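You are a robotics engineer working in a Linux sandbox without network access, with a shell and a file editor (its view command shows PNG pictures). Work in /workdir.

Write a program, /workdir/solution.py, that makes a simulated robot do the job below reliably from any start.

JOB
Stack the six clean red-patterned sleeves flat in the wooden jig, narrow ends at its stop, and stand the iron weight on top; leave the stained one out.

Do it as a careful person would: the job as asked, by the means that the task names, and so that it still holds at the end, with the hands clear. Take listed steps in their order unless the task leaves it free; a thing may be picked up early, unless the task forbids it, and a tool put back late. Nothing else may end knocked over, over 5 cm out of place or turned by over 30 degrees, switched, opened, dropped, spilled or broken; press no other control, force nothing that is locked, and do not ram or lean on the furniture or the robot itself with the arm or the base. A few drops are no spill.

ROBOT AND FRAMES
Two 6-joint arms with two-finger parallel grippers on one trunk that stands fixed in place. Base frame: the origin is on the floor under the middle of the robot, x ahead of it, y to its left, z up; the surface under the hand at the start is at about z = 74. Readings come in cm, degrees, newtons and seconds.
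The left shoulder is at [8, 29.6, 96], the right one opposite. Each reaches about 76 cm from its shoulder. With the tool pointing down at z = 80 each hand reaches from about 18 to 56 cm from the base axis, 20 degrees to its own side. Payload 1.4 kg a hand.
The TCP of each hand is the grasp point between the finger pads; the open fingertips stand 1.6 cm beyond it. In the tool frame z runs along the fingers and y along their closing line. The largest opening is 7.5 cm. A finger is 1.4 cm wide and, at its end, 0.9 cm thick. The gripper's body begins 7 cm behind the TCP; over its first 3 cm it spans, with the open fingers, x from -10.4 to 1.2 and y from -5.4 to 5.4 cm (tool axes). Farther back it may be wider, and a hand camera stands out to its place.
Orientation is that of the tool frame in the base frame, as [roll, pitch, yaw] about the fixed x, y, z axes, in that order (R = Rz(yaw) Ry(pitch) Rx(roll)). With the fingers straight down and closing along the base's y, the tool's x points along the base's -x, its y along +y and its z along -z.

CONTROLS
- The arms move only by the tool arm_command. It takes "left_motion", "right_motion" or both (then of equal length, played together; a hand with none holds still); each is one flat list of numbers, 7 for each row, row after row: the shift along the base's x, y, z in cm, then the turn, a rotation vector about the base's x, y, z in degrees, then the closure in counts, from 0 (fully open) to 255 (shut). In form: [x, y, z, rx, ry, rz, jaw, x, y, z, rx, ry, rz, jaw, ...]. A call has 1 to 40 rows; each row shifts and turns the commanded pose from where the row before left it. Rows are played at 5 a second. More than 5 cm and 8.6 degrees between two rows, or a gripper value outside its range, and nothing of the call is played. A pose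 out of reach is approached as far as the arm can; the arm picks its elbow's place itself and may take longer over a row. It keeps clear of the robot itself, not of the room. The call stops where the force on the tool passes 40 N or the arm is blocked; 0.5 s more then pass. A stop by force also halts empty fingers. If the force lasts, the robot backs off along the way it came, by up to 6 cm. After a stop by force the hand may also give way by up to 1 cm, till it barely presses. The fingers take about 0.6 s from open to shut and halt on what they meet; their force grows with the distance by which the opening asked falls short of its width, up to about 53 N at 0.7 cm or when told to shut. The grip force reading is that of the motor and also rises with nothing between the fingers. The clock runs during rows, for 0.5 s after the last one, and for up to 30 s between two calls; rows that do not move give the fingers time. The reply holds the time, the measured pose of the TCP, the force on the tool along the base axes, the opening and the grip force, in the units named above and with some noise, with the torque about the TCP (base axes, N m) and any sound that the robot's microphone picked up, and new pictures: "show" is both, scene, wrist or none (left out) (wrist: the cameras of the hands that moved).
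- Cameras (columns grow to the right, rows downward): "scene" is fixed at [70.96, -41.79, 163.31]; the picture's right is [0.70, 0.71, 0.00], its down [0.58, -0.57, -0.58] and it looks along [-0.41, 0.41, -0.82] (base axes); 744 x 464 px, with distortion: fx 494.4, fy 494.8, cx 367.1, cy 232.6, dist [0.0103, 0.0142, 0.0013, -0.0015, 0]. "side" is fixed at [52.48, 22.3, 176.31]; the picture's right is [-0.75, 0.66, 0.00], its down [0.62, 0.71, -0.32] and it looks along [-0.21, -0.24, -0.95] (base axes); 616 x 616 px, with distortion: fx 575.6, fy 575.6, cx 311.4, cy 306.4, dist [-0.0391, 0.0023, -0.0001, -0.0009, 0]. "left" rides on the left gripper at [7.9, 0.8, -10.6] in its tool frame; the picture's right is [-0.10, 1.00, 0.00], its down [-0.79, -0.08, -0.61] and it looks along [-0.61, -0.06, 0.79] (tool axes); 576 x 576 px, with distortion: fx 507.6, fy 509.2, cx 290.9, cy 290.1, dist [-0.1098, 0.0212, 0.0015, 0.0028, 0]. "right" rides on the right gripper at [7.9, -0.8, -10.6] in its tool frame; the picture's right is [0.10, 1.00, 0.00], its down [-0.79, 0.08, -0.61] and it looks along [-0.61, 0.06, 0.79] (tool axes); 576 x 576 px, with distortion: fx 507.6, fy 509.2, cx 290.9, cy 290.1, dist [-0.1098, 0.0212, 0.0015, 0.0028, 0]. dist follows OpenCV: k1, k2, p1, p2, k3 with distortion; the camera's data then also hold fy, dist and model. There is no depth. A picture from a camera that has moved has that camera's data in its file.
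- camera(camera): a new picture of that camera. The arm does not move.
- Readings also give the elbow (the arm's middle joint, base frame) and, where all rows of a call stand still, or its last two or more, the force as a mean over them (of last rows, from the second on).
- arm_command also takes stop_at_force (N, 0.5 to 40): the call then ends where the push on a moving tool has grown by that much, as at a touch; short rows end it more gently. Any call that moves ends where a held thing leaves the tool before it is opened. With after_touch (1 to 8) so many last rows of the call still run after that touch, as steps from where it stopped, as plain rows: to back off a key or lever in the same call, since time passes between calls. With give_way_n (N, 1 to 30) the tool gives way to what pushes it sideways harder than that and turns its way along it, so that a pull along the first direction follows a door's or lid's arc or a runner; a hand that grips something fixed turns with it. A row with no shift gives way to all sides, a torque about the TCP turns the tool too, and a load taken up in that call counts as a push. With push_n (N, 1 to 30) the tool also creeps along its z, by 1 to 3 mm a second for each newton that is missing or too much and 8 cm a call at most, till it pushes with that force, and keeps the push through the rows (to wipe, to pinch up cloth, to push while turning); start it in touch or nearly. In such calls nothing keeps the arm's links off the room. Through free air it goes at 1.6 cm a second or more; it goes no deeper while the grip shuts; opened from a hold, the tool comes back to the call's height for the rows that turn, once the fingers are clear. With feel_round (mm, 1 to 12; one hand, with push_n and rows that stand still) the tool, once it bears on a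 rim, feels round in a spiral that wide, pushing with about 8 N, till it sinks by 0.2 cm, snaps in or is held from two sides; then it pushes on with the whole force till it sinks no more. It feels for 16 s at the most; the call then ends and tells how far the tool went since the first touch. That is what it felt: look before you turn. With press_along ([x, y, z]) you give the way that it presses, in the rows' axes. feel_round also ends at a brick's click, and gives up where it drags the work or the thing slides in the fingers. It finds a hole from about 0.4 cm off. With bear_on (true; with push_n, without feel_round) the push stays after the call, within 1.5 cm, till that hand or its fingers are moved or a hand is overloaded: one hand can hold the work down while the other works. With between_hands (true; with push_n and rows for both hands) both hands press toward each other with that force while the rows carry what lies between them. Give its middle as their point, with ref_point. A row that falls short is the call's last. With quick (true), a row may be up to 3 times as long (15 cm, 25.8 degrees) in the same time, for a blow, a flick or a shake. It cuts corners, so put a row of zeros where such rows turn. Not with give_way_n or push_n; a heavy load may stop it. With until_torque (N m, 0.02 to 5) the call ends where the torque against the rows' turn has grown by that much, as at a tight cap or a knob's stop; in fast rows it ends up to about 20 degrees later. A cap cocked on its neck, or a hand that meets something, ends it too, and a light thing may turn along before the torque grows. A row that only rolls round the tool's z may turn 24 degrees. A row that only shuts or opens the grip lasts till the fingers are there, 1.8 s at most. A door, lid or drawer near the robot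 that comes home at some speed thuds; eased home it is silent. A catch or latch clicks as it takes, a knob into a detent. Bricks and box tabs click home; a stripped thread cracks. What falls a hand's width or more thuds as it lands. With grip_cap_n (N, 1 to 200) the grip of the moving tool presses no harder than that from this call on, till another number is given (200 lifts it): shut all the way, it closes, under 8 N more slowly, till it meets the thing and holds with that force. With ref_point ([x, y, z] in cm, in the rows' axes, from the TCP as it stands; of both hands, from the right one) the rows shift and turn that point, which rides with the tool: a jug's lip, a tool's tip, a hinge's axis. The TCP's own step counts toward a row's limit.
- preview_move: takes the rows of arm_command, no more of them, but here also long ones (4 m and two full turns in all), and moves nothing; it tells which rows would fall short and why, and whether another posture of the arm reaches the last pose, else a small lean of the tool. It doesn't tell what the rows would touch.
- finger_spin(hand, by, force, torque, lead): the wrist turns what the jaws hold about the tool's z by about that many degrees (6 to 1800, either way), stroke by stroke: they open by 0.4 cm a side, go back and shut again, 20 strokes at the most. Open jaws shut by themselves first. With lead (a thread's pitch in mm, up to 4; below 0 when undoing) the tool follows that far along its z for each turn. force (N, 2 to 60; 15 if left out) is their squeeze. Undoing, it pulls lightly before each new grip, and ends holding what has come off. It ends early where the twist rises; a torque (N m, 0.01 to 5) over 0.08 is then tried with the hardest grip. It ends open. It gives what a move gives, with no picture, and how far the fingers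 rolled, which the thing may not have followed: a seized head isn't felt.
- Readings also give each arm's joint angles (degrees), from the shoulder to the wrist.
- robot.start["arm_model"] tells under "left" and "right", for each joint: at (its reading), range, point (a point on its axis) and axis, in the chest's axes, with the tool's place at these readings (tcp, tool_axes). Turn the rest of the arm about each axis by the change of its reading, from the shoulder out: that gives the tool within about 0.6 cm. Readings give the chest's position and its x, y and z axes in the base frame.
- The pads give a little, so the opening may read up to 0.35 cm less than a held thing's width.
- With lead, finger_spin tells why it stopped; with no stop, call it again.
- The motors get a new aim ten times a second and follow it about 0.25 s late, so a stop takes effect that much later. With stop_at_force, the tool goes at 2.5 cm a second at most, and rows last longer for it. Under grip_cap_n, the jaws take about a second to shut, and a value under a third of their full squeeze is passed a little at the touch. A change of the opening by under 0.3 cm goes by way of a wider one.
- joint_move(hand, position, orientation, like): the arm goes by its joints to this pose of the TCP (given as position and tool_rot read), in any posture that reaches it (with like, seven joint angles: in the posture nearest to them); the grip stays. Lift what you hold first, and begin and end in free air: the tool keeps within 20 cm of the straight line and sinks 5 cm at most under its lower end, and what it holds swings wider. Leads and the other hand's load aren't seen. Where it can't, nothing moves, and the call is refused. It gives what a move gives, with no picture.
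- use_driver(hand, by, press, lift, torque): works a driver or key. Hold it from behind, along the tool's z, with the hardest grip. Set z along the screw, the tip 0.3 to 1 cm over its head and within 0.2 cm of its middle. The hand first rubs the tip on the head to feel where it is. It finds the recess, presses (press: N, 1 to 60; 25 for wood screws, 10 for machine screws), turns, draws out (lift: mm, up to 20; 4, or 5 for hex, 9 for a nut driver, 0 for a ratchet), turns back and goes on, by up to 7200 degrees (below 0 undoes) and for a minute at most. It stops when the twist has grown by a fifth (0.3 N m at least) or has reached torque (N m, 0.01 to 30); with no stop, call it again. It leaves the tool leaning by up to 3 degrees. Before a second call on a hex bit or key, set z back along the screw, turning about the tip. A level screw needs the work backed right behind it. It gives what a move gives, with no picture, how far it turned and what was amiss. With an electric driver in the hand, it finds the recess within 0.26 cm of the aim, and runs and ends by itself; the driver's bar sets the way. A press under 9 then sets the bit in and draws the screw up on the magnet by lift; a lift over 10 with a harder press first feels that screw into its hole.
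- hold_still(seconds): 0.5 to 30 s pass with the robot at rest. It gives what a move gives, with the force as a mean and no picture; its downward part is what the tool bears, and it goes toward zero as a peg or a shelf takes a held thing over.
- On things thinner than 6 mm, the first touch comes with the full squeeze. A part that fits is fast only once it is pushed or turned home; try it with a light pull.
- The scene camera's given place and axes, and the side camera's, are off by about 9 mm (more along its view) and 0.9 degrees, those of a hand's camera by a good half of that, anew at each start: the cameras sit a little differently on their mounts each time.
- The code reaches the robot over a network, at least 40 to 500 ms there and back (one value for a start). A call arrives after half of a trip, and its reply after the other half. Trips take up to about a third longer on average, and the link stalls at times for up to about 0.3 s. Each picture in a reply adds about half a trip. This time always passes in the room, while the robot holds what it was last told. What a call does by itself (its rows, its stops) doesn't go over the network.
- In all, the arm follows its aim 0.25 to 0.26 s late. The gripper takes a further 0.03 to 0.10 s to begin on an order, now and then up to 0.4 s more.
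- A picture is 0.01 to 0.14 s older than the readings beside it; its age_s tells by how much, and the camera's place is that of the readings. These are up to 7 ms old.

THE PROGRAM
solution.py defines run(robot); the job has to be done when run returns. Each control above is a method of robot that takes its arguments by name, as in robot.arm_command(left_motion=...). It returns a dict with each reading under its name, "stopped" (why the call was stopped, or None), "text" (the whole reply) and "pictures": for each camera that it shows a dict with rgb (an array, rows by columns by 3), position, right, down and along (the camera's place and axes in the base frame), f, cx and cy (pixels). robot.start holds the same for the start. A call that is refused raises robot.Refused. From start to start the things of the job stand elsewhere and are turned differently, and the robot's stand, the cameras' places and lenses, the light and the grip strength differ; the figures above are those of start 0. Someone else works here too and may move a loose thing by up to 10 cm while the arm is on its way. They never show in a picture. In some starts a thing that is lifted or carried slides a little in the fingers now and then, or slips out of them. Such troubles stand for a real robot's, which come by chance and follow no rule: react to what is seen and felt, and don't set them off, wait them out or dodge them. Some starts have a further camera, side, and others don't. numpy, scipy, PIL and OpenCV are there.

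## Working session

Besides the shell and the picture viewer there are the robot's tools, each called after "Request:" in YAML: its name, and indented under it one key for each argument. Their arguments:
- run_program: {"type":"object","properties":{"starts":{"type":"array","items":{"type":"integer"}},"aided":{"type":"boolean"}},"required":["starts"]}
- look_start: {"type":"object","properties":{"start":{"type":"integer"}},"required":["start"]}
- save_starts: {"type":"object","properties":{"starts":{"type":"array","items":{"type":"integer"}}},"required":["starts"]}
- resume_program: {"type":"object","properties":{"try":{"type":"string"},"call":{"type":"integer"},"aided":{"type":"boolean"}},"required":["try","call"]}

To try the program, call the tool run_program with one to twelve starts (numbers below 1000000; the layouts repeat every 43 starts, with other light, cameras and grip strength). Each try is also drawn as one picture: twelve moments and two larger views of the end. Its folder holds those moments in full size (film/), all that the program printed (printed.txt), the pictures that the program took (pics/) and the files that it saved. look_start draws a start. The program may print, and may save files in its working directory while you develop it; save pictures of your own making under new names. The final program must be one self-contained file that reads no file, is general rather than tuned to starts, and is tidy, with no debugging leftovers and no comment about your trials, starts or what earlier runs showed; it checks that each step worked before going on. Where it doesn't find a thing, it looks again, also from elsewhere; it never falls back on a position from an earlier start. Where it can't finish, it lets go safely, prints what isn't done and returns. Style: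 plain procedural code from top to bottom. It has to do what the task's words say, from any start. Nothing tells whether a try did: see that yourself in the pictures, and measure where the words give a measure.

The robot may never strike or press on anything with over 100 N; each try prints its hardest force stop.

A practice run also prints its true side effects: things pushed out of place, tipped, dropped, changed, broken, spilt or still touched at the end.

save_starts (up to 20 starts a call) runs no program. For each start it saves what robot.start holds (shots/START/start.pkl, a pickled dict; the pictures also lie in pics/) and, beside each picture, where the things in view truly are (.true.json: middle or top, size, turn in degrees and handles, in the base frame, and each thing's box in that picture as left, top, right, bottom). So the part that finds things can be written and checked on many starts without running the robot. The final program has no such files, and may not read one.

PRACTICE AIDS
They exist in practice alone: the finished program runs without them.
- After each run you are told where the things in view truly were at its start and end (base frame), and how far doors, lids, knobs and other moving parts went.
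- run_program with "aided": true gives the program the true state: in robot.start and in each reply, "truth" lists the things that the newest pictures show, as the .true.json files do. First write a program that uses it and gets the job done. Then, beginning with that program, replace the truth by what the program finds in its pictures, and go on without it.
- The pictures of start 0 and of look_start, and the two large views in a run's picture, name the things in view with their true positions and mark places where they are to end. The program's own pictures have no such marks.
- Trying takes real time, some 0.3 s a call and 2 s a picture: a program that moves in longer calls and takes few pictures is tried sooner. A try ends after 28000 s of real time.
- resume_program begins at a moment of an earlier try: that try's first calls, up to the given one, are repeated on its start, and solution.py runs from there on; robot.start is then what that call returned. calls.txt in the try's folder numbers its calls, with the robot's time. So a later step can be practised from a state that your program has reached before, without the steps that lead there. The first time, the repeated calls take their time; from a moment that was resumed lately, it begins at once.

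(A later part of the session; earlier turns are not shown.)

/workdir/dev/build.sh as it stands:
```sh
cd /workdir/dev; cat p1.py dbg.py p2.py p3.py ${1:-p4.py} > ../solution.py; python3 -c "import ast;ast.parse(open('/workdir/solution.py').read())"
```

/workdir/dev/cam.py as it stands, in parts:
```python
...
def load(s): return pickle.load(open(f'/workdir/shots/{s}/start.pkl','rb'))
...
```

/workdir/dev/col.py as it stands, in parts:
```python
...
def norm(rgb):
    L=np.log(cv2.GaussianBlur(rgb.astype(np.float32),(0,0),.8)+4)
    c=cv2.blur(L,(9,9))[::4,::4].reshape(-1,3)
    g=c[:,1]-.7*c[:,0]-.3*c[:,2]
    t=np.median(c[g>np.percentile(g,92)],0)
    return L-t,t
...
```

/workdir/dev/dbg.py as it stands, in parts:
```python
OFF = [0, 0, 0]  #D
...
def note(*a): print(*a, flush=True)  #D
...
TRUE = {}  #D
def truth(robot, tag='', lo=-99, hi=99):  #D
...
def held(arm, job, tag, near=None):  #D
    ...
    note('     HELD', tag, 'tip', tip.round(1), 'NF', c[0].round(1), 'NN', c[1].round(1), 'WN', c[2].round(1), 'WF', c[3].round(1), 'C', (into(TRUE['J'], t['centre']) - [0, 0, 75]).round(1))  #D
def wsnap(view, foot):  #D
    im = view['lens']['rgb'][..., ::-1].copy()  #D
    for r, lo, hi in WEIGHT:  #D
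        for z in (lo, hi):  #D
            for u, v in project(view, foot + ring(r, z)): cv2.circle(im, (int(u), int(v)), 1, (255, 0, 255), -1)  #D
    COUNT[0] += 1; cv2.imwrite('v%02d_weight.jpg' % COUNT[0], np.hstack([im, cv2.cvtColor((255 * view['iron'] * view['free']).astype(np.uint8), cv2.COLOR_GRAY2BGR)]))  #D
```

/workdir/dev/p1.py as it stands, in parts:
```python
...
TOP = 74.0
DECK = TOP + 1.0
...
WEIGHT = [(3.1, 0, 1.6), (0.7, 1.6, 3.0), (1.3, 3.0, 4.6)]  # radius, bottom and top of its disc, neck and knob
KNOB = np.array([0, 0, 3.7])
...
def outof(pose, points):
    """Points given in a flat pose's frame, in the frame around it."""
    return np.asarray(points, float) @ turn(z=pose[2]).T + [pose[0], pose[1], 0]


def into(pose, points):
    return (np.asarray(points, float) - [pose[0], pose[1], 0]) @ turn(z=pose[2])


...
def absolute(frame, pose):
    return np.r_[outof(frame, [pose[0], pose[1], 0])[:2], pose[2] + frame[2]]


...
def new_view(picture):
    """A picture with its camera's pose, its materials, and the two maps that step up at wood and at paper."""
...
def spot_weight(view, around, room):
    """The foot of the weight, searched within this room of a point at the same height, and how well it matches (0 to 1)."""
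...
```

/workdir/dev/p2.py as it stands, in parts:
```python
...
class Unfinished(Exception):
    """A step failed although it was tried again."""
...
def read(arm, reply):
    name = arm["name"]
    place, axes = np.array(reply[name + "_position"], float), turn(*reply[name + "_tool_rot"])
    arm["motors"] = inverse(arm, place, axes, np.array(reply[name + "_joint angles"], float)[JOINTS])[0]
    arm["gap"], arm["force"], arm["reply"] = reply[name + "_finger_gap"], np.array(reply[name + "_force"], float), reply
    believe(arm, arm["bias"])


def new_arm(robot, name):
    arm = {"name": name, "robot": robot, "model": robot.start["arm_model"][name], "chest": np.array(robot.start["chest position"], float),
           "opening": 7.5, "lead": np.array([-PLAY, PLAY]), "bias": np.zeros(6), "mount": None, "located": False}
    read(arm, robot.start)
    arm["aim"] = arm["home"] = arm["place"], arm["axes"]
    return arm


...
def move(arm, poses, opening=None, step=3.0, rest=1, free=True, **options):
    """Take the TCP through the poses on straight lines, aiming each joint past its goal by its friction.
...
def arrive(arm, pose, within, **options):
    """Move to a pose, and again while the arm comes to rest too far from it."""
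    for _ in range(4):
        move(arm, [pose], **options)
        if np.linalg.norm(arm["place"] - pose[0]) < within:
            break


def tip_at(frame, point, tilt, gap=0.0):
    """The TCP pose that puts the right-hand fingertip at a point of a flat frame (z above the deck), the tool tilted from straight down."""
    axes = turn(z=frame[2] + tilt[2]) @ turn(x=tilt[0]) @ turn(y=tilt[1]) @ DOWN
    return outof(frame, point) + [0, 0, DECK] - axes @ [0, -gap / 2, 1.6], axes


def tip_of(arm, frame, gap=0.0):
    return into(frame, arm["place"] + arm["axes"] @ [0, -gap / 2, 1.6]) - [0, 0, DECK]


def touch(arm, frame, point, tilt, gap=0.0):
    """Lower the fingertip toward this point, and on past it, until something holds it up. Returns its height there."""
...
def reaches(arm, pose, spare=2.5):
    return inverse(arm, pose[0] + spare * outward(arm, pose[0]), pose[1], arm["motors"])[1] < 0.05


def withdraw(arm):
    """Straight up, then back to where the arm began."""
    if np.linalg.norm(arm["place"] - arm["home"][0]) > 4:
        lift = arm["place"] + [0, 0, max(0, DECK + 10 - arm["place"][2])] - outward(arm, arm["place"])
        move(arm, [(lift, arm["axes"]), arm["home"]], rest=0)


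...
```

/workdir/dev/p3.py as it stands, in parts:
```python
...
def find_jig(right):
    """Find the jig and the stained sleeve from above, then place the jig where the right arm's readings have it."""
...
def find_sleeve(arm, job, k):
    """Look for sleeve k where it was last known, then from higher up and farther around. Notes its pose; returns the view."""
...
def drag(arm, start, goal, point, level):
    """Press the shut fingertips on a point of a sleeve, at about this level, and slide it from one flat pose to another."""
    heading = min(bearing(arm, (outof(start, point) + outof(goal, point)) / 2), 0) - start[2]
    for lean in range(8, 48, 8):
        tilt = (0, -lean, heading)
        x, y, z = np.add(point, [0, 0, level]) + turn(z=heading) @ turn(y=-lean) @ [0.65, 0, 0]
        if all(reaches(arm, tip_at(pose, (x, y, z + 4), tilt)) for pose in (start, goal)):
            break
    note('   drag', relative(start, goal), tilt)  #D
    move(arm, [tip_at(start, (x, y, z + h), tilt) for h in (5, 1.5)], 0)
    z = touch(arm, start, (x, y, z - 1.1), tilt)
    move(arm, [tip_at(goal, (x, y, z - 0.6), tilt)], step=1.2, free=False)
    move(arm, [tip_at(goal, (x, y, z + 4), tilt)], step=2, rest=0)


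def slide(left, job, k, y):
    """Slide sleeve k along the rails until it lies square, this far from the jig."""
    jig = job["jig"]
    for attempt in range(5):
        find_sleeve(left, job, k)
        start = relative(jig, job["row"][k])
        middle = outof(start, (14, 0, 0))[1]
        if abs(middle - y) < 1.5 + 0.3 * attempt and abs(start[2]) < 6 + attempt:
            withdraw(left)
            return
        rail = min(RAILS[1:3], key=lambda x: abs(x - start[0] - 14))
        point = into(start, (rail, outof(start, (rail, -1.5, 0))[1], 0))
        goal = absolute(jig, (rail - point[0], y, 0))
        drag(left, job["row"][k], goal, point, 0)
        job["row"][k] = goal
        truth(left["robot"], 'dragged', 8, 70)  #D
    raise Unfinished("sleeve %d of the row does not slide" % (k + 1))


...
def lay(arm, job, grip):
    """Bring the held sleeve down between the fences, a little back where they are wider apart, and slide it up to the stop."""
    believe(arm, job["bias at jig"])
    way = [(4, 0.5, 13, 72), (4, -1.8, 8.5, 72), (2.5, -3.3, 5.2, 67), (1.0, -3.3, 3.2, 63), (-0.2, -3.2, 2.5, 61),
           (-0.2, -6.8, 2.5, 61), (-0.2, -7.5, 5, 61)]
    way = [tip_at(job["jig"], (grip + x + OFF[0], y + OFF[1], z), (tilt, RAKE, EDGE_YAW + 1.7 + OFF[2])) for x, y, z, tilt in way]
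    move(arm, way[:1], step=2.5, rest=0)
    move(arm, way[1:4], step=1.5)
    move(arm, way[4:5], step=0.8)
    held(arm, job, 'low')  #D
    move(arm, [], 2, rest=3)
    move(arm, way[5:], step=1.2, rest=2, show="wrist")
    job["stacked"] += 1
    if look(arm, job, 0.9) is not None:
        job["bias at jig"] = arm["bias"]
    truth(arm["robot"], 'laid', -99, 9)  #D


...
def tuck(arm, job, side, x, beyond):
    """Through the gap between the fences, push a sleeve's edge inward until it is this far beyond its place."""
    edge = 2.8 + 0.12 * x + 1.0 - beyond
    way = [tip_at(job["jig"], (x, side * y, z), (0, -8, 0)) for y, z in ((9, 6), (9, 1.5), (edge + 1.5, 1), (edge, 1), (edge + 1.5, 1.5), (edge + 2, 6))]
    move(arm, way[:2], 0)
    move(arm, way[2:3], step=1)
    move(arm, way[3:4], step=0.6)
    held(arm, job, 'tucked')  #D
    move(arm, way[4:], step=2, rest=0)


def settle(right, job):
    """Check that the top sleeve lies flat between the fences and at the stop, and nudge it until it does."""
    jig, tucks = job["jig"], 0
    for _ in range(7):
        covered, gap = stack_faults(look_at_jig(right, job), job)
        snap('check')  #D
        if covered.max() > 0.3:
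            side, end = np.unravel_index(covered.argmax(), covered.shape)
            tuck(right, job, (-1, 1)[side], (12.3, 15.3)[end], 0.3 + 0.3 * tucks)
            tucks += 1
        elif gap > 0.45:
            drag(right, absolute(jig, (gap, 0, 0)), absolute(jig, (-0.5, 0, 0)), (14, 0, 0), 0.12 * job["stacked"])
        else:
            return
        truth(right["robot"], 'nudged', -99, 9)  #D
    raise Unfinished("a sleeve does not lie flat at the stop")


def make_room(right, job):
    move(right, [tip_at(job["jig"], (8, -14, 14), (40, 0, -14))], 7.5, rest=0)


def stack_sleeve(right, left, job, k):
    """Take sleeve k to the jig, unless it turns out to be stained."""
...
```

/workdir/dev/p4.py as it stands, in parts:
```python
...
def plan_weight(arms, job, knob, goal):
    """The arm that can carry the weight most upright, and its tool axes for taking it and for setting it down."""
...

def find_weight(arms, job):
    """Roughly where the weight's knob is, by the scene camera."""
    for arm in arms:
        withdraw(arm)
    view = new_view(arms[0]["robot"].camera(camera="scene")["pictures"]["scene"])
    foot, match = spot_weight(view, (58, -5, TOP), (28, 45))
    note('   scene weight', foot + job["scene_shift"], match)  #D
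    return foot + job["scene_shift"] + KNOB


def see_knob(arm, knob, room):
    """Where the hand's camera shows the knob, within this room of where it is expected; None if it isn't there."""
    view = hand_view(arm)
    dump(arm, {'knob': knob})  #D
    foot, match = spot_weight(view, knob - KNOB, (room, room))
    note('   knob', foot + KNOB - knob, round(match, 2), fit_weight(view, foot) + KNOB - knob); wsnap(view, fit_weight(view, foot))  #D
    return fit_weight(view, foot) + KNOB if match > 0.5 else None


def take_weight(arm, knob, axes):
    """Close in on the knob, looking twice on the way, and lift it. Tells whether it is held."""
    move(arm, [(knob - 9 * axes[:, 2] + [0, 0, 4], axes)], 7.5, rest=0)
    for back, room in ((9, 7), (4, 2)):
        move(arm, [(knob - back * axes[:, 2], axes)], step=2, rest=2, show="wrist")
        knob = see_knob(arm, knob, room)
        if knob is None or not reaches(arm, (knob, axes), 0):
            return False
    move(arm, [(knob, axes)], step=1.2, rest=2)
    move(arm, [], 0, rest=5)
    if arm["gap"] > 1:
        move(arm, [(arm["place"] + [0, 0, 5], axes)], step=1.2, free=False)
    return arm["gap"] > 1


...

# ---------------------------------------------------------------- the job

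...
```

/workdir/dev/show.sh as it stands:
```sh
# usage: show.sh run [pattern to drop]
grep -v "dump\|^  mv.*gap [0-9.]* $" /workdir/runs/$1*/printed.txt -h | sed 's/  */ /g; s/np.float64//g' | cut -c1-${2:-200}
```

```bash
cd /workdir && python3 - <<'EOF'
p='dev/p3.py'; s=open(p).read()
old=s[s.index('    z = touch(arm, start, (x, y, z - 1.1), tilt)'):s.index('def slide(')]
s=s.replace(old,'''    z = touch(arm, start, (x, y, z - 1.1), tilt)
    x, y = tip_of(arm, start)[:2]
    place, axes = tip_at(goal, (x, y, z - 0.5), tilt)
    ahead = np.zeros(3)
    for _ in range(4):
        move(arm, [(place + ahead, axes)], step=1.2, free=False)
        short = (place - arm["place"]) * [1, 1, 0]
        if np.linalg.norm(short) < 0.25 + 0.05 * np.linalg.norm((goal - start)[:2]):
            break
        ahead += 0.7 * short
    move(arm, [(arm["place"] + [0, 0, 4], axes)], step=2, rest=0)


''')
old=s[s.index('    edge = 2.8 + 0.12 * x + 1.0 - beyond'):s.index('def settle(')]
s=s.replace(old,'''    jig, tilt, edge = job["jig"], (0, -8, 0), 2.8 + 0.12 * x + 1.0 - beyond
    move(arm, [tip_at(jig, (15, side * 9, z), tilt) for z in (6, 1)], 0)
    deck = touch(arm, jig, (15, side * 9, -1.8), tilt) + DECK - TOP
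    move(arm, [tip_at(jig, p, tilt) for p in ((15, side * 9, deck + 1), (x, side * 8.5, deck + 0.6))], step=1)
    for y in (edge + 1.2, edge):
        move(arm, [tip_at(jig, (x, side * y, deck + 0.5), tilt)], step=0.6)
    held(arm, job, 'tucked')  #D
    move(arm, [tip_at(jig, (x, side * (edge + 1.5), deck + z), tilt) for z in (1, 6)], step=2, rest=0)


''')
s=s.replace('''    jig, tucks = job["jig"], 0
''','''    jig, tucks, drags = job["jig"], 0, 0
''')
s=s.replace('''            drag(right, absolute(jig, (gap, 0, 0)), absolute(jig, (-0.5, 0, 0)), (14, 0, 0), 0.12 * job["stacked"])
''','''            drag(right, absolute(jig, (gap, 0, 0)), absolute(jig, (-0.4 - 0.3 * drags, 0, 0)), (14, 0, 0), 0.12 * job["stacked"])
            drags += 1
''')
open(p,'w').write(s)
EOF
cat > dev/t_tuck.py <<'EOF'

def run(robot):
    right, left = new_arm(robot, "right"), new_arm(robot, "left")
    job = find_jig(right)
    for k, off in ((0, (2.0, -2.2, -5)), (1, (1.0, 2.2, 4))):
        OFF[:] = off
        stack_sleeve(right, left, job, k)
    OFF[:] = (0.0, -2.0, 6)
    job["stained"] = None
    global blot
    blot = lambda *a: 0
    stack_sleeve(right, left, job, 2)
    truth(robot, 'end')
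EOF
sh dev/build.sh t_tuck.py
```

```text
(no output)
```

Request:
run_program:
  starts: [12]
  aided: true

```text
start 12: the program ran to its end; ended at 199 s after 109 calls; force stops 0; side effects: none; picture: runs/035_start12/film.png
truly, at the start (base frame, cm): red-patterned sleeve middle [33.4, 34.2, 75.0]; red-patterned sleeve middle [33.7, 26.9, 75.0]; red-patterned sleeve middle [34.0, 20.1, 75.0]; red-patterned sleeve middle [33.4, 12.9, 75.0]; red-patterned sleeve middle [34.0, -1.0, 75.0]; red-patterned sleeve middle [33.4, -8.2, 75.0]; round iron weight middle [59.0, -15.3, 76.3], turned -180.0 degrees; red locking key middle [23.5, -42.0, 75.0], turned -83.0 degrees; red locking key middle [31.5, -42.0, 75.0], turned -98.0 degrees; stained red-patterned sleeve middle [33.7, 6.1, 75.0]; steel printing frame middle [26.0, -59.5, 74.9], turned -90.0 degrees; spit picture block middle [42.8, -46.5, 75.2], turned -2.0 degrees; letter a block middle [42.8, -40.0, 75.2], turned -87.0 degrees; letter r block middle [42.8, -53.0, 75.2], turned -96.0 degrees; letter o block middle [50.5, -45.6, 75.2], turned -85.0 degrees; letter m block middle [50.5, -40.0, 75.2], turned -94.0 degrees
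truly, at the end (base frame, cm): red-patterned sleeve middle [33.4, 34.2, 75.0]; red-patterned sleeve middle [33.7, 26.9, 75.0]; red-patterned sleeve middle [34.0, 20.1, 75.0]; red-patterned sleeve middle [33.1, 12.9, 75.0]; red-patterned sleeve middle [33.5, -24.1, 75.4]; red-patterned sleeve middle [33.5, -24.8, 75.2]; round iron weight middle [59.0, -15.3, 76.3], turned -180.0 degrees; stained red-patterned sleeve middle [33.8, -24.1, 75.5]; red locking key middle [23.5, -42.0, 75.0], turned -83.0 degrees; red locking key middle [31.5, -42.0, 75.0], turned -98.0 degrees; letter a block middle [42.8, -40.0, 75.2], turned -87.0 degrees; spit picture block middle [42.8, -46.5, 75.2], turned -2.0 degrees; letter m block middle [50.5, -40.0, 75.2], turned -94.0 degrees; letter r block middle [42.8, -53.0, 75.2], turned -96.0 degrees; letter o block middle [50.5, -45.6, 75.2], turned -85.0 degrees; steel printing frame middle [26.0, -59.5, 74.9], turned -90.0 degrees
r [-0.15 -0.16 -0.11] [-0.13  0.29 -0.03] F [-3.7 -3.4  2.5] gap 3.38 
   slid [-0.16  0.24  0.09]
  mv r t 161.3 err [0.04 0.13 0.08] [ 0.15 -0.32 -0.19] F [-4.6 -4.2  2.6] gap 3.38 
   slid [0.05 1.63 0.25]
  mv r t 163.7 err [-0.55 -0.27 -0.53] [-1.18  1.18 -0.03] F [0.3 0.8 3.6] gap 3.38 
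   shut 15.3 [14.96 -2.09  1.97] 0.15
  mv r t 167.4 err [0.2  0.37 0.59] [ 0.75 -1.34  0.11] F [ 3.   2.6 -1.6] gap 0.15 
  mv r t 170.7 err [ 0.85 -0.19 -0.55] [-1.5  -0.51 -0.7 ] F [-4.3  3.9  1.5] gap 0.15 
  mv r t 173.5 err [-0.1   0.25 -0.04] [-0.01  0.22  0.15] F [ 4.1 -4.1 -4.1] gap 0.15 
  mv r t 174.9 err [0.11 0.02 0.04] [0.06 0.01 0.04] F [ 3.7 -2.7 -4.3] gap 0.15 
     HELD low tip [15.2 -5.2  2.5] NF [-0.1 -0.9  1.6] NN [ 0.7 -6.   3.6] WN [27.4 -5.7  1.6] WF [25.8  6.   0.3] C [13.7 -1.6  1.6]
  mv r t 179.9 err [ 0.3  -0.23  0.08] [-0.38 -0.3  -0.2 ] F [ 0.2  0.4 -3.6] gap 2.04 
   dump 15
   cam [ 0.  0. -0.] [-0.02  0.3   0.04  1.16  0.21  0.99] 238 0.99
     TRUE laid s[ 0.3 -3.5  8.4] z3.2 [-0.  -0.4  0.2] z0.3 [0.  0.3 0.5] z1.3
  mv r t 182.8 err [ 0.2  -0.09  0.  ] [-0.44 -0.76  0.16] F [ 2.9 -4.2 -1.3] gap 7.47 
   dump 16
   cam [ 0.  0. -0.] [-0.03 -0.67  0.62 -1.    0.12 -0.63] 512 0.88
   faults [7.04 5.42 0.17 0.09] [15 16 12 16] [ 2.6  1.9  1.2  0.7  0.5  0.1  0.  -0.2 -0.2]
  mv r t 185.8 err [-0.55  0.02 -0.17] [ 0.23  1.07 -0.2 ] F [-0.4 -1.3  2.5] gap 0.01 
  mv r t 187.4 err [-0.46 -0.01  0.83] [-0.07  1.06 -0.04] F [-2.2 -0.6 12.4] gap 0.01 
   touch [-0.49 -0.01 -0.97] -1.8
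  mv r t 189.6 err [0.07 0.15 0.04] [ 0.41 -0.43  0.13] F [ 4.7 -1.5 -3.3] gap 0.01 
  mv r t 191.4 err [-0.26 -0.07 -0.1 ] [-0.19  0.42  0.01] F [-0.4  0.1  2.4] gap 0.01 
  mv r t 193.0 err [-0.19 -0.02 -0.08] [-0.    0.32 -0.28] F [-2.7 -1.7 -0.7] gap 0.01 
     HELD tucked tip [12.1 -5.   0.4] NF [-0.   2.4  0.2] NN [-0.  -3.2  0.2] WN [26.8 -6.2  0.2] WF [26.8  5.8  0.2] C [13.7 -0.3  0.2]
  mv r t 195.0 err [ 0.51  0.01 -0.07] [ 0.11 -1.17  0.26] F [-0.2  1.1 -3. ] gap 0.01 
     TRUE nudged [-0.  -0.4  0.4] z0.3 [0.  0.2 0.6] z1.0 s[0.2 0.2 0.6] z1.1
  mv r t 197.8 err [ 0.08 -0.08 -0.05] [-0.43  0.05  0.16] F [0.6 0.8 2.5] gap 7.49 
   dump 17
   cam [ 0.  0. -0.] [ 0.02  0.05 -0.07 -0.16  0.12  0.41] 529 0.91
   faults [0.04 0.31 0.16 0.1 ] [13 16 13 16] [0.6 0.4 0.3 0.3 0.2 0.1 0.1 0.1 0.1]
     TRUE end [-0.  -0.4  0.4] z0.3 [0.  0.2 0.6] z1.0 s[0.2 0.2 0.6] z1.1 [-0.4 37.7 -1.1] z0.1 [ 0.5 44.6  0. ] z0.1 [ 0.2 51.5 -0.6] z0.1 [-0.1 58.5  0.6] z0.1
```

```bash
cd /workdir; sh dev/show.sh 035 200 | grep -v "slid" ; ls runs/035_start12
```

```text
 cam [ 1. -0.5 -0. ] [-0.8 0.54 -0.48 -1.17 -1.99 -1.69] 176 0.91
 cam [ 0. 0. -0.] [ 0.22 0.55 -0.6 -0.05 0.39 0.49] 108 0.92
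 cam [ 0. 0. -0.] [-0.09 -0.17 0.17 -0.59 0.17 -0.45] 112 0.99
 sleeve 0 [-0.2 16.54 -0.98] [-0. -0. 0.02 -0.03 0.03 0.01] 126 [0.98 0.99] blot 0.0
 TRUE [-0.1 16.5 -0.6] z0.1 [ 0.5 23.5 -0.2] z0.1 s[ 0.2 30.5 0.6] z0.1 [-0.1 37.5 -0.4] z0.1 [ 0.5 44.5 0.2] z0.1 [ 0.2 51.5 -0.5] z0.1 [-0.1 58.5 0.6] z0.1
 HELD before tip [9.1 8.3 9.4] NF [-0.1 19.3 0. ] NN [-0.1 13.7 0. ] WN [26.6 10.2 0. ] WF [26.8 22.2 0.1] C [13.6 16.3 0. ]
 touch [-0.42 -0.18 -0.17] -1.4
 shut 15.69 [15.35 -2.42 2.08] 0.18
 HELD low tip [17.4 -5.2 2.3] NF [ 2.3 -3.4 2.3] NN [29. -7.6 2.8] WN [29.4 3.9 0.2] WF [2.5 1.9 0.5] C [16. -1.4 1.1]
 cam [ 0. 0. -0.] [-0.17 0.17 -0.15 0.05 -0.94 -0.9 ] 97 0.97
 TRUE laid [ 2.4 -0.6 -2.4] z2.7
 cam [ 0. 0. -0.] [-0.18 -0.6 0.65 0.63 0.96 1.3 ] 274 0.84
 cam [ 0. 0.6 -0. ] [-0.17 -1.2 0.64 0.65 0.97 1.3 ] 273 0.84
 cam [ 0. 0.5 -0. ] [-0.17 -1.1 0.64 0.65 0.97 1.3 ] 273 0.84
 faults [ 0.01 16. 0.03 0.14] [14 16 13 16] [4.8 4.3 3.9 3.5 3.2 2.9 2.6 2.5 2.4]
 touch [-0.48 0.14 -1.37] -1.8
 HELD tucked tip [15.2 -5.4 0.1] NF [2.5 2.2 0.2] NN [ 2.4 -3.4 0.2] WN [29.2 -6.8 0.2] WF [29.3 5.2 0.2] C [16.2 -0.7 0.2]
 TRUE nudged [ 2.4 -0.6 -0.4] z0.3
 cam [ 0. 0. -0.] [-0. 0.12 0.01 -0.09 0.24 0.17] 296 0.87
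 faults [0.06 0.98 0.03 0.25] [13 16 13 16] [1.8 1.9 1.9 1.9 2. 2.1 2. 2.1 2.1]
 drag [-2.65 0. 0. ] (0, -8, (0.0))
 touch [-0.2 -0.05 -0.08] -0.8895374843759576
 TRUE nudged [-0. -0.5 0. ] z0.3
 cam [ 0. 0. -0.] [-0.02 -0.03 -0.02 0.09 -0.04 -0.01] 294 0.87
 faults [0.03 0.42 0.04 0.13] [13 16 13 16] [-0.4 -0.4 -0.4 -0.3 -0.3 -0.3 -0.3 -0.2 -0.2]
 cam [ 0. 0. -0.] [ 0.06 0.57 0.16 -0.87 -0.21 -0.85] 114 1.0
 sleeve 1 [ 0.51 24.21 -3.03] [-0. 0.05 -0. -0.22 -0.02 -0.1 ] 132 [1.02 0.99] blot 0.0
 HELD before tip [ 9.1 16.1 9.1] NF [ 0.5 21.3 0. ] NN [27. 16.8 0. ] WN [27.6 28.8 0.1] WF [ 0.8 26.9 0. ] C [14.4 23.4 0. ]
 touch [-0.28 -0.17 -0.25] -1.4
 shut 15.0 [14.77 -2.4 1.82] 0.17
 HELD low tip [15.8 -0.9 2.5] NF [0.6 3.8 2.6] NN [ 1.3 -1.8 2.3] WN [28. -1.9 1.6] WF [26.9 10. 2.4] C [14.4 2.6 2.3]
 cam [ 0. 0. -0.] [ 3.48 1.26 -1.7 0.12 1.69 1.72] 87 0.6
 cam [ 0. 0. -0.] [ 3.53 1.27 -1.73 0.28 1.83 1.92] 88 0.6
 cam [ 0. 0. -0.] [ 3.54 1.26 -1.71 0.21 1.98 1.87] 84 0.6
 TRUE laid [-0. -0.5 0. ] z0.3 [1. 0.8 7.3] z3.2
 cam [ 0. 0. -0.] [-0.11 -0.47 0.44 0.19 0.44 1.07] 318 0.7
 cam [-0.3 -0.3 -0. ] [ 0.18 -0.17 0.45 0.18 0.46 1.06] 318 0.7
 cam [ 0. 0. -0.] [-0.11 -0.49 0.46 0.24 0.53 1.11] 317 0.7
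 faults [ 0. 0.55 13. 16. ] [14 16 13 16] [-0.3 -0.4 1.2 1.4 1.5 1.7 1.9 2.2 2.6]
 touch [-0.25 0. -1.29] -1.8
 HELD tucked tip [12.5 4.8 0.2] NF [1.2 2.5 0.2] NN [ 1.5 -3.1 0.4] WN [28.3 -5.2 0.9] WF [27.9 6.7 0.2] C [15. 0.3 0.5]
 TRUE nudged [-0. -0.5 0. ] z0.3 [ 1.3 -0.3 2.2] z1.3
 cam [ 0. 0. -0.] [-0.08 0.04 0.3 -0.15 0.7 0.35] 424 0.91
 faults [0.09 0.63 0.11 0.13] [12 16 14 16] [1.9 1.7 1.5 1.4 1.3 1.1 1. 1. 0.9]
 drag [-1.95 0. 0. ] (0, -8, (0.0))
 touch [-0.2 -0.01 0.2 ] -0.7695374843759576
 TRUE nudged [-0.1 -0.4 0.2] z0.3 [0.5 0.3 0.3] z1.4
 cam [ 0. 0. -0.] [-0.01 -0. 0.01 -0.07 0. -0.04] 418 0.89
 faults [0.07 1.43 0.18 0.36] [13 16 14 16] [1.8 1.6 1.3 1.1 1. 0.7 0.6 0.5 0.4]
 drag [-1.95 0. 0. ] (0, -8, (0.0))
 touch [-0.2 -0.01 0.26] -0.7695374843759576
 TRUE nudged [-0.1 -0.4 0.4] z0.3 [-0.1 0.5 -0.4] z2.3
 cam [ 0. 0. -0.] [-0. -0. 0. 0.04 -0. 0.05] 412 0.88
 faults [0.07 0.55 0.16 0.12] [13 16 13 16] [ 0.4 0.3 0.1 0. -0.2 -0.2 -0.2 -0.3 -0.3]
 cam [ 0. 0. -0.] [ 0.08 -0.04 -0.29 -1.33 -0.12 -0.58] 134 1.02
 sleeve 2 [ 0.1 30.17 0.77] [ 0. 0.01 -0.01 -0.2 -0.01 -0.07] 154 [1.03 0.99] blot 0
 HELD before tip [ 9.1 22.4 8.6] NF [ 0.2 33.5 0. ] NN [ 0.3 27.9 0. ] WN [27.2 25.1 0. ] WF [27. 37.1 0.1] C [14. 30.9 0. ]
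 touch [-0.15 -0.22 -0.25] -1.4
 shut 15.3 [14.96 -2.09 1.97] 0.15
 HELD low tip [15.2 -5.2 2.5] NF [-0.1 -0.9 1.6] NN [ 0.7 -6. 3.6] WN [27.4 -5.7 1.6] WF [25.8 6. 0.3] C [13.7 -1.6 1.6]
 cam [ 0. 0. -0.] [-0.02 0.3 0.04 1.16 0.21 0.99] 238 0.99
 TRUE laid s[ 0.3 -3.5 8.4] z3.2 [-0. -0.4 0.2] z0.3 [0. 0.3 0.5] z1.3
 cam [ 0. 0. -0.] [-0.03 -0.67 0.62 -1. 0.12 -0.63] 512 0.88
 faults [7.04 5.42 0.17 0.09] [15 16 12 16] [ 2.6 1.9 1.2 0.7 0.5 0.1 0. -0.2 -0.2]
 touch [-0.49 -0.01 -0.97] -1.8
 HELD tucked tip [12.1 -5. 0.4] NF [-0. 2.4 0.2] NN [-0. -3.2 0.2] WN [26.8 -6.2 0.2] WF [26.8 5.8 0.2] C [13.7 -0.3 0.2]
 TRUE nudged [-0. -0.4 0.4] z0.3 [0. 0.2 0.6] z1.0 s[0.2 0.2 0.6] z1.1
 cam [ 0. 0. -0.] [ 0.02 0.05 -0.07 -0.16 0.12 0.41] 529 0.91
 faults [0.04 0.31 0.16 0.1 ] [13 16 13 16] [0.6 0.4 0.3 0.3 0.2 0.1 0.1 0.1 0.1]
 TRUE end [-0. -0.4 0.4] z0.3 [0. 0.2 0.6] z1.0 s[0.2 0.2 0.6] z1.1 [-0.4 37.7 -1.1] z0.1 [ 0.5 44.6 0. ] z0.1 [ 0.2 51.5 -0.6] z0.1 [-0.1 58.5 0.6] z0.1
calls.txt
d01.pkl
d02.pkl
d03.pkl
d04.pkl
d05.pkl
d06.pkl
d07.pkl
d08.pkl
d09.pkl
d10.pkl
d11.pkl
d12.pkl
d13.pkl
d14.pkl
d15.pkl
d16.pkl
d17.pkl
film
film.png
pics
printed.txt
solution.py
v01_sleeve0.jpg
v02_check.jpg
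v03_check.jpg
v04_check.jpg
v05_sleeve1.jpg
v06_nolook.jpg
v07_check.jpg
v08_check.jpg
v09_check.jpg
v10_check.jpg
v11_sleeve2.jpg
v12_check.jpg
v13_check.jpg
```

```bash
cd /workdir && python3 - <<'EOF'
p='dev/p3.py'; s=open(p).read()
old=s[s.index('    way = [(4, 0.5, 13, 72)'):s.index('    way = [tip_at(job["jig"], (grip + x')]
s=s.replace(old,'''    way = [(4, 0.5, 13, 72), (4, -3, 8.5, 72), (2.5, -5, 5.5, 67), (1.0, -4.0, 3.4, 63), (-0.2, -3.4, 2.5, 61),
           (-0.2, -6.8, 2.5, 61), (-0.2, -7.5, 5, 61)]
''')
open(p,'w').write(s)
p='dev/p4.py'; s=open(p).read()
old=s[s.index('def find_weight('):s.index('def see_knob(')]
s=s.replace(old,'''def find_weight(arms, job, goal):
    """Where the scene camera shows the weight's knob, and whether the weight stands in the jig."""
    for arm in arms:
        withdraw(arm)
    view = new_view(arms[0]["robot"].camera(camera="scene")["pictures"]["scene"])
    foot, match = spot_weight(view, goal - KNOB - job["scene_shift"], (12, 6))
    in_jig = match > 0.55
    if not in_jig:
        foot, match = spot_weight(view, (58, -5, TOP), (28, 45))
    note('   scene weight', foot + job["scene_shift"], match, in_jig, into(job['jig'], foot + job["scene_shift"])); wsnap(view, foot); wtruth(arms[0]['robot'], job)  #D
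    if match < 0.4:
        raise Unfinished("the weight is not found")
    return foot + job["scene_shift"] + KNOB, in_jig


''')
old=s[s.index('def take_weight('):s.index('# ---------------------------------------------------------------- the job')]
s=s.replace(old,'''def grip_knob(arm, knob, axes):
    """Close in on the knob, looking twice on the way, and shut the fingers. Tells whether it is between them."""
    move(arm, [(knob - 9 * axes[:, 2] + [0, 0, 4], axes)], 7.5, rest=0)
    for back, room in ((9, 7), (4, 2)):
        move(arm, [(knob - back * axes[:, 2], axes)], step=2, rest=2, show="wrist")
        knob = see_knob(arm, knob, room)
        if knob is None or not reaches(arm, (knob, axes), 0):
            return False
    move(arm, [(knob - 1.5 * axes[:, 2], axes)], step=1.2)
    arrive(arm, (knob, axes), 0.35, step=0.8)
    move(arm, [], 0, rest=5)
    wtruth(arm['robot'], None, arm)  #D
    return 1.8 < arm["gap"] < 3.2


def carry(arm, knob, axes):
    """Lift the weight, and lower it until its knob is at this place, a little pressed down. Ends where it leaves the fingers."""
    for place, tool, within, step in ((arm["place"] + [0, 0, 6], arm["axes"], 1.5, 1.2), (knob + [0, 0, 5], axes, 1.5, 2), (knob + [0, 0, 1.5], axes, 0.4, 1)):
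        if arm["gap"] > 1:
            arrive(arm, (place, tool), within, step=step)
            wtruth(arm['robot'], None, arm)  #D
    if arm["gap"] > 1:
        move(arm, [(knob - [0, 0, 0.5], axes)], step=0.6, rest=2, free=False)
        wtruth(arm['robot'], None, arm)  #D


def let_go(arm, lead):
    """Give the arm back the lead it had without a load, so that the weight stands by itself, then open and back off."""
    arm["lead"] = lead
    for _ in range(2):
        move(arm, [(arm["place"], arm["axes"])], rest=2, free=False)
    wtruth(arm['robot'], None, arm)  #D
    move(arm, [], 6, rest=4)
    place, axes = arm["place"], arm["axes"]
    move(arm, [(place - 1.5 * axes[:, 2] + [0, 0, 1.5], axes), (place - 4 * axes[:, 2] + [0, 0, 5], axes)], step=1.2)


def place_weight(arms, job):
    goal = outof(job["jig"], (14.2, 0, DECK + 0.12 * job["stacked"])) + KNOB
    for attempt in range(6):
        knob, in_jig = find_weight(arms, job, goal)
        if in_jig and np.linalg.norm(knob - goal) < 1.6 + 0.2 * attempt:
            return
        arm, taking, setting = plan_weight(arms, job, knob, goal)
        held = grip_knob(arm, knob, taking)
        lead = arm["lead"]
        if held:
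            carry(arm, arm["place"] + goal - knob if in_jig else goal, setting)
        let_go(arm, lead)
    raise Unfinished("the weight does not stand on the middle of the stack")


''')
open(p,'w').write(s)
open('dev/dbg.py','a').write('')
d=open('dev/dbg.py').read()
d=d.replace("def wsnap(view, foot):","""def wtruth(robot, job, arm=None):  #D
    if 'truth' not in robot.start: return  #D
    if 'J' not in TRUE: truth(robot)  #D
    rep = robot.camera(camera='scene')  #D
    for t in rep['truth']:  #D
        if 'weight' in t['name']: note('     WEIGHT', np.array(t['centre']), 'jig', into(TRUE['J'], t['centre']), {k: v for k, v in t.items() if 'tilt' in k or 'top' in k}, '' if arm is None else ('tcp-knob', arm['place'] - t['centre'] - [0, 0, 1.4])); break  #D
def wsnap(view, foot):""")
open('dev/dbg.py','w').write(d)
EOF
python3 - <<'EOF'
import json,glob
for s in range(30):
    t=json.load(open(glob.glob('/workdir/shots/%d/pics/*scene.true.json'%s)[0]))
    t=t if isinstance(t,list) else t.get('things',t)
    w=[x for x in t if 'weight' in x['name']][0]
    sl=min([x for x in t if 'sleeve' in x['name']],key=lambda x:x['centre'][1])
    print(s,w['centre'],'jig-frame %.1f %.1f'%(w['centre'][0]-sl['centre'][0]+13.6,w['centre'][1]-sl['centre'][1]+16.5), w if s==0 else '')
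EOF
cd /workdir; python3 - <<'EOF'
s=open('/workdir/dev/p4.py').read()
i=s.index('def run(robot):')
open('/workdir/dev/t_weight.py','w').write(s[:i]+'''def run(robot):
    right, left = new_arm(robot, "right"), new_arm(robot, "left")
    job = find_jig(right)
    make_room(right, job)
    find_sleeve(left, job, 0)
    place_weight((right, left), job)
    for arm in (right, left):
        withdraw(arm)
''')
EOF
sh dev/build.sh t_weight.py
```

```text
0 [55.5, -6.5, 76.3] jig-frame 30.7 13.1 {'name': 'round iron weight', 'centre': [55.5, -6.5, 76.3], 'size': [6.2, 6.2, 4.6], 'yaw': -180.0, 'tilt': 0, 'foot_top_z': [74.0, 78.6], 'box': [429, 340, 464, 375]}
1 [63.7, -15.8, 76.3] jig-frame 33.9 3.9 
2 [64.8, -29.9, 76.3] jig-frame 45.0 -5.2 
3 [51.8, 5.4, 76.3] jig-frame 32.0 20.1 
4 [58.3, 2.4, 76.3] jig-frame 33.5 12.1 
5 [73.0, -17.4, 76.3] jig-frame 43.2 7.3 
6 [63.2, -19.2, 76.3] jig-frame 38.4 0.5 
7 [63.5, -12.7, 76.3] jig-frame 33.7 6.9 
8 [63.4, -16.2, 76.3] jig-frame 43.6 3.5 
9 [70.0, -17.4, 76.3] jig-frame 40.2 -2.7 
10 [63.2, -21.0, 76.3] jig-frame 33.4 3.6 
11 [70.1, -8.1, 76.3] jig-frame 40.3 11.5 
12 [59.0, -15.3, 76.3] jig-frame 39.2 9.4 
13 [64.6, 9.7, 76.3] jig-frame 34.8 19.3 
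14 [66.6, -4.7, 76.3] jig-frame 41.8 9.9 
15 [55.2, -6.8, 76.3] jig-frame 35.4 2.9 
16 [55.2, -15.7, 76.3] jig-frame 35.4 4.0 
17 [63.5, -16.0, 76.3] jig-frame 33.7 8.6 
18 [69.2, -18.0, 76.3] jig-frame 39.4 6.7 
19 [65.2, -14.1, 76.3] jig-frame 40.4 10.6 
20 [58.4, -16.3, 76.3] jig-frame 38.6 3.4 
21 [65.6, -20.0, 76.3] jig-frame 40.8 4.7 
22 [58.0, 3.4, 76.3] jig-frame 33.2 13.1 
23 [62.9, -21.0, 76.3] jig-frame 33.1 3.7 
24 [64.7, -20.2, 76.3] jig-frame 39.9 4.4 
25 [63.6, -21.0, 76.3] jig-frame 33.8 -6.4 
26 [61.7, -17.9, 76.3] jig-frame 31.9 1.8 
27 [68.5, -23.0, 76.3] jig-frame 38.7 -3.3 
28 [59.7, -32.3, 76.3] jig-frame 34.9 -7.6 
29 [54.8, -29.7, 76.3] jig-frame 35.0 -5.0 
```

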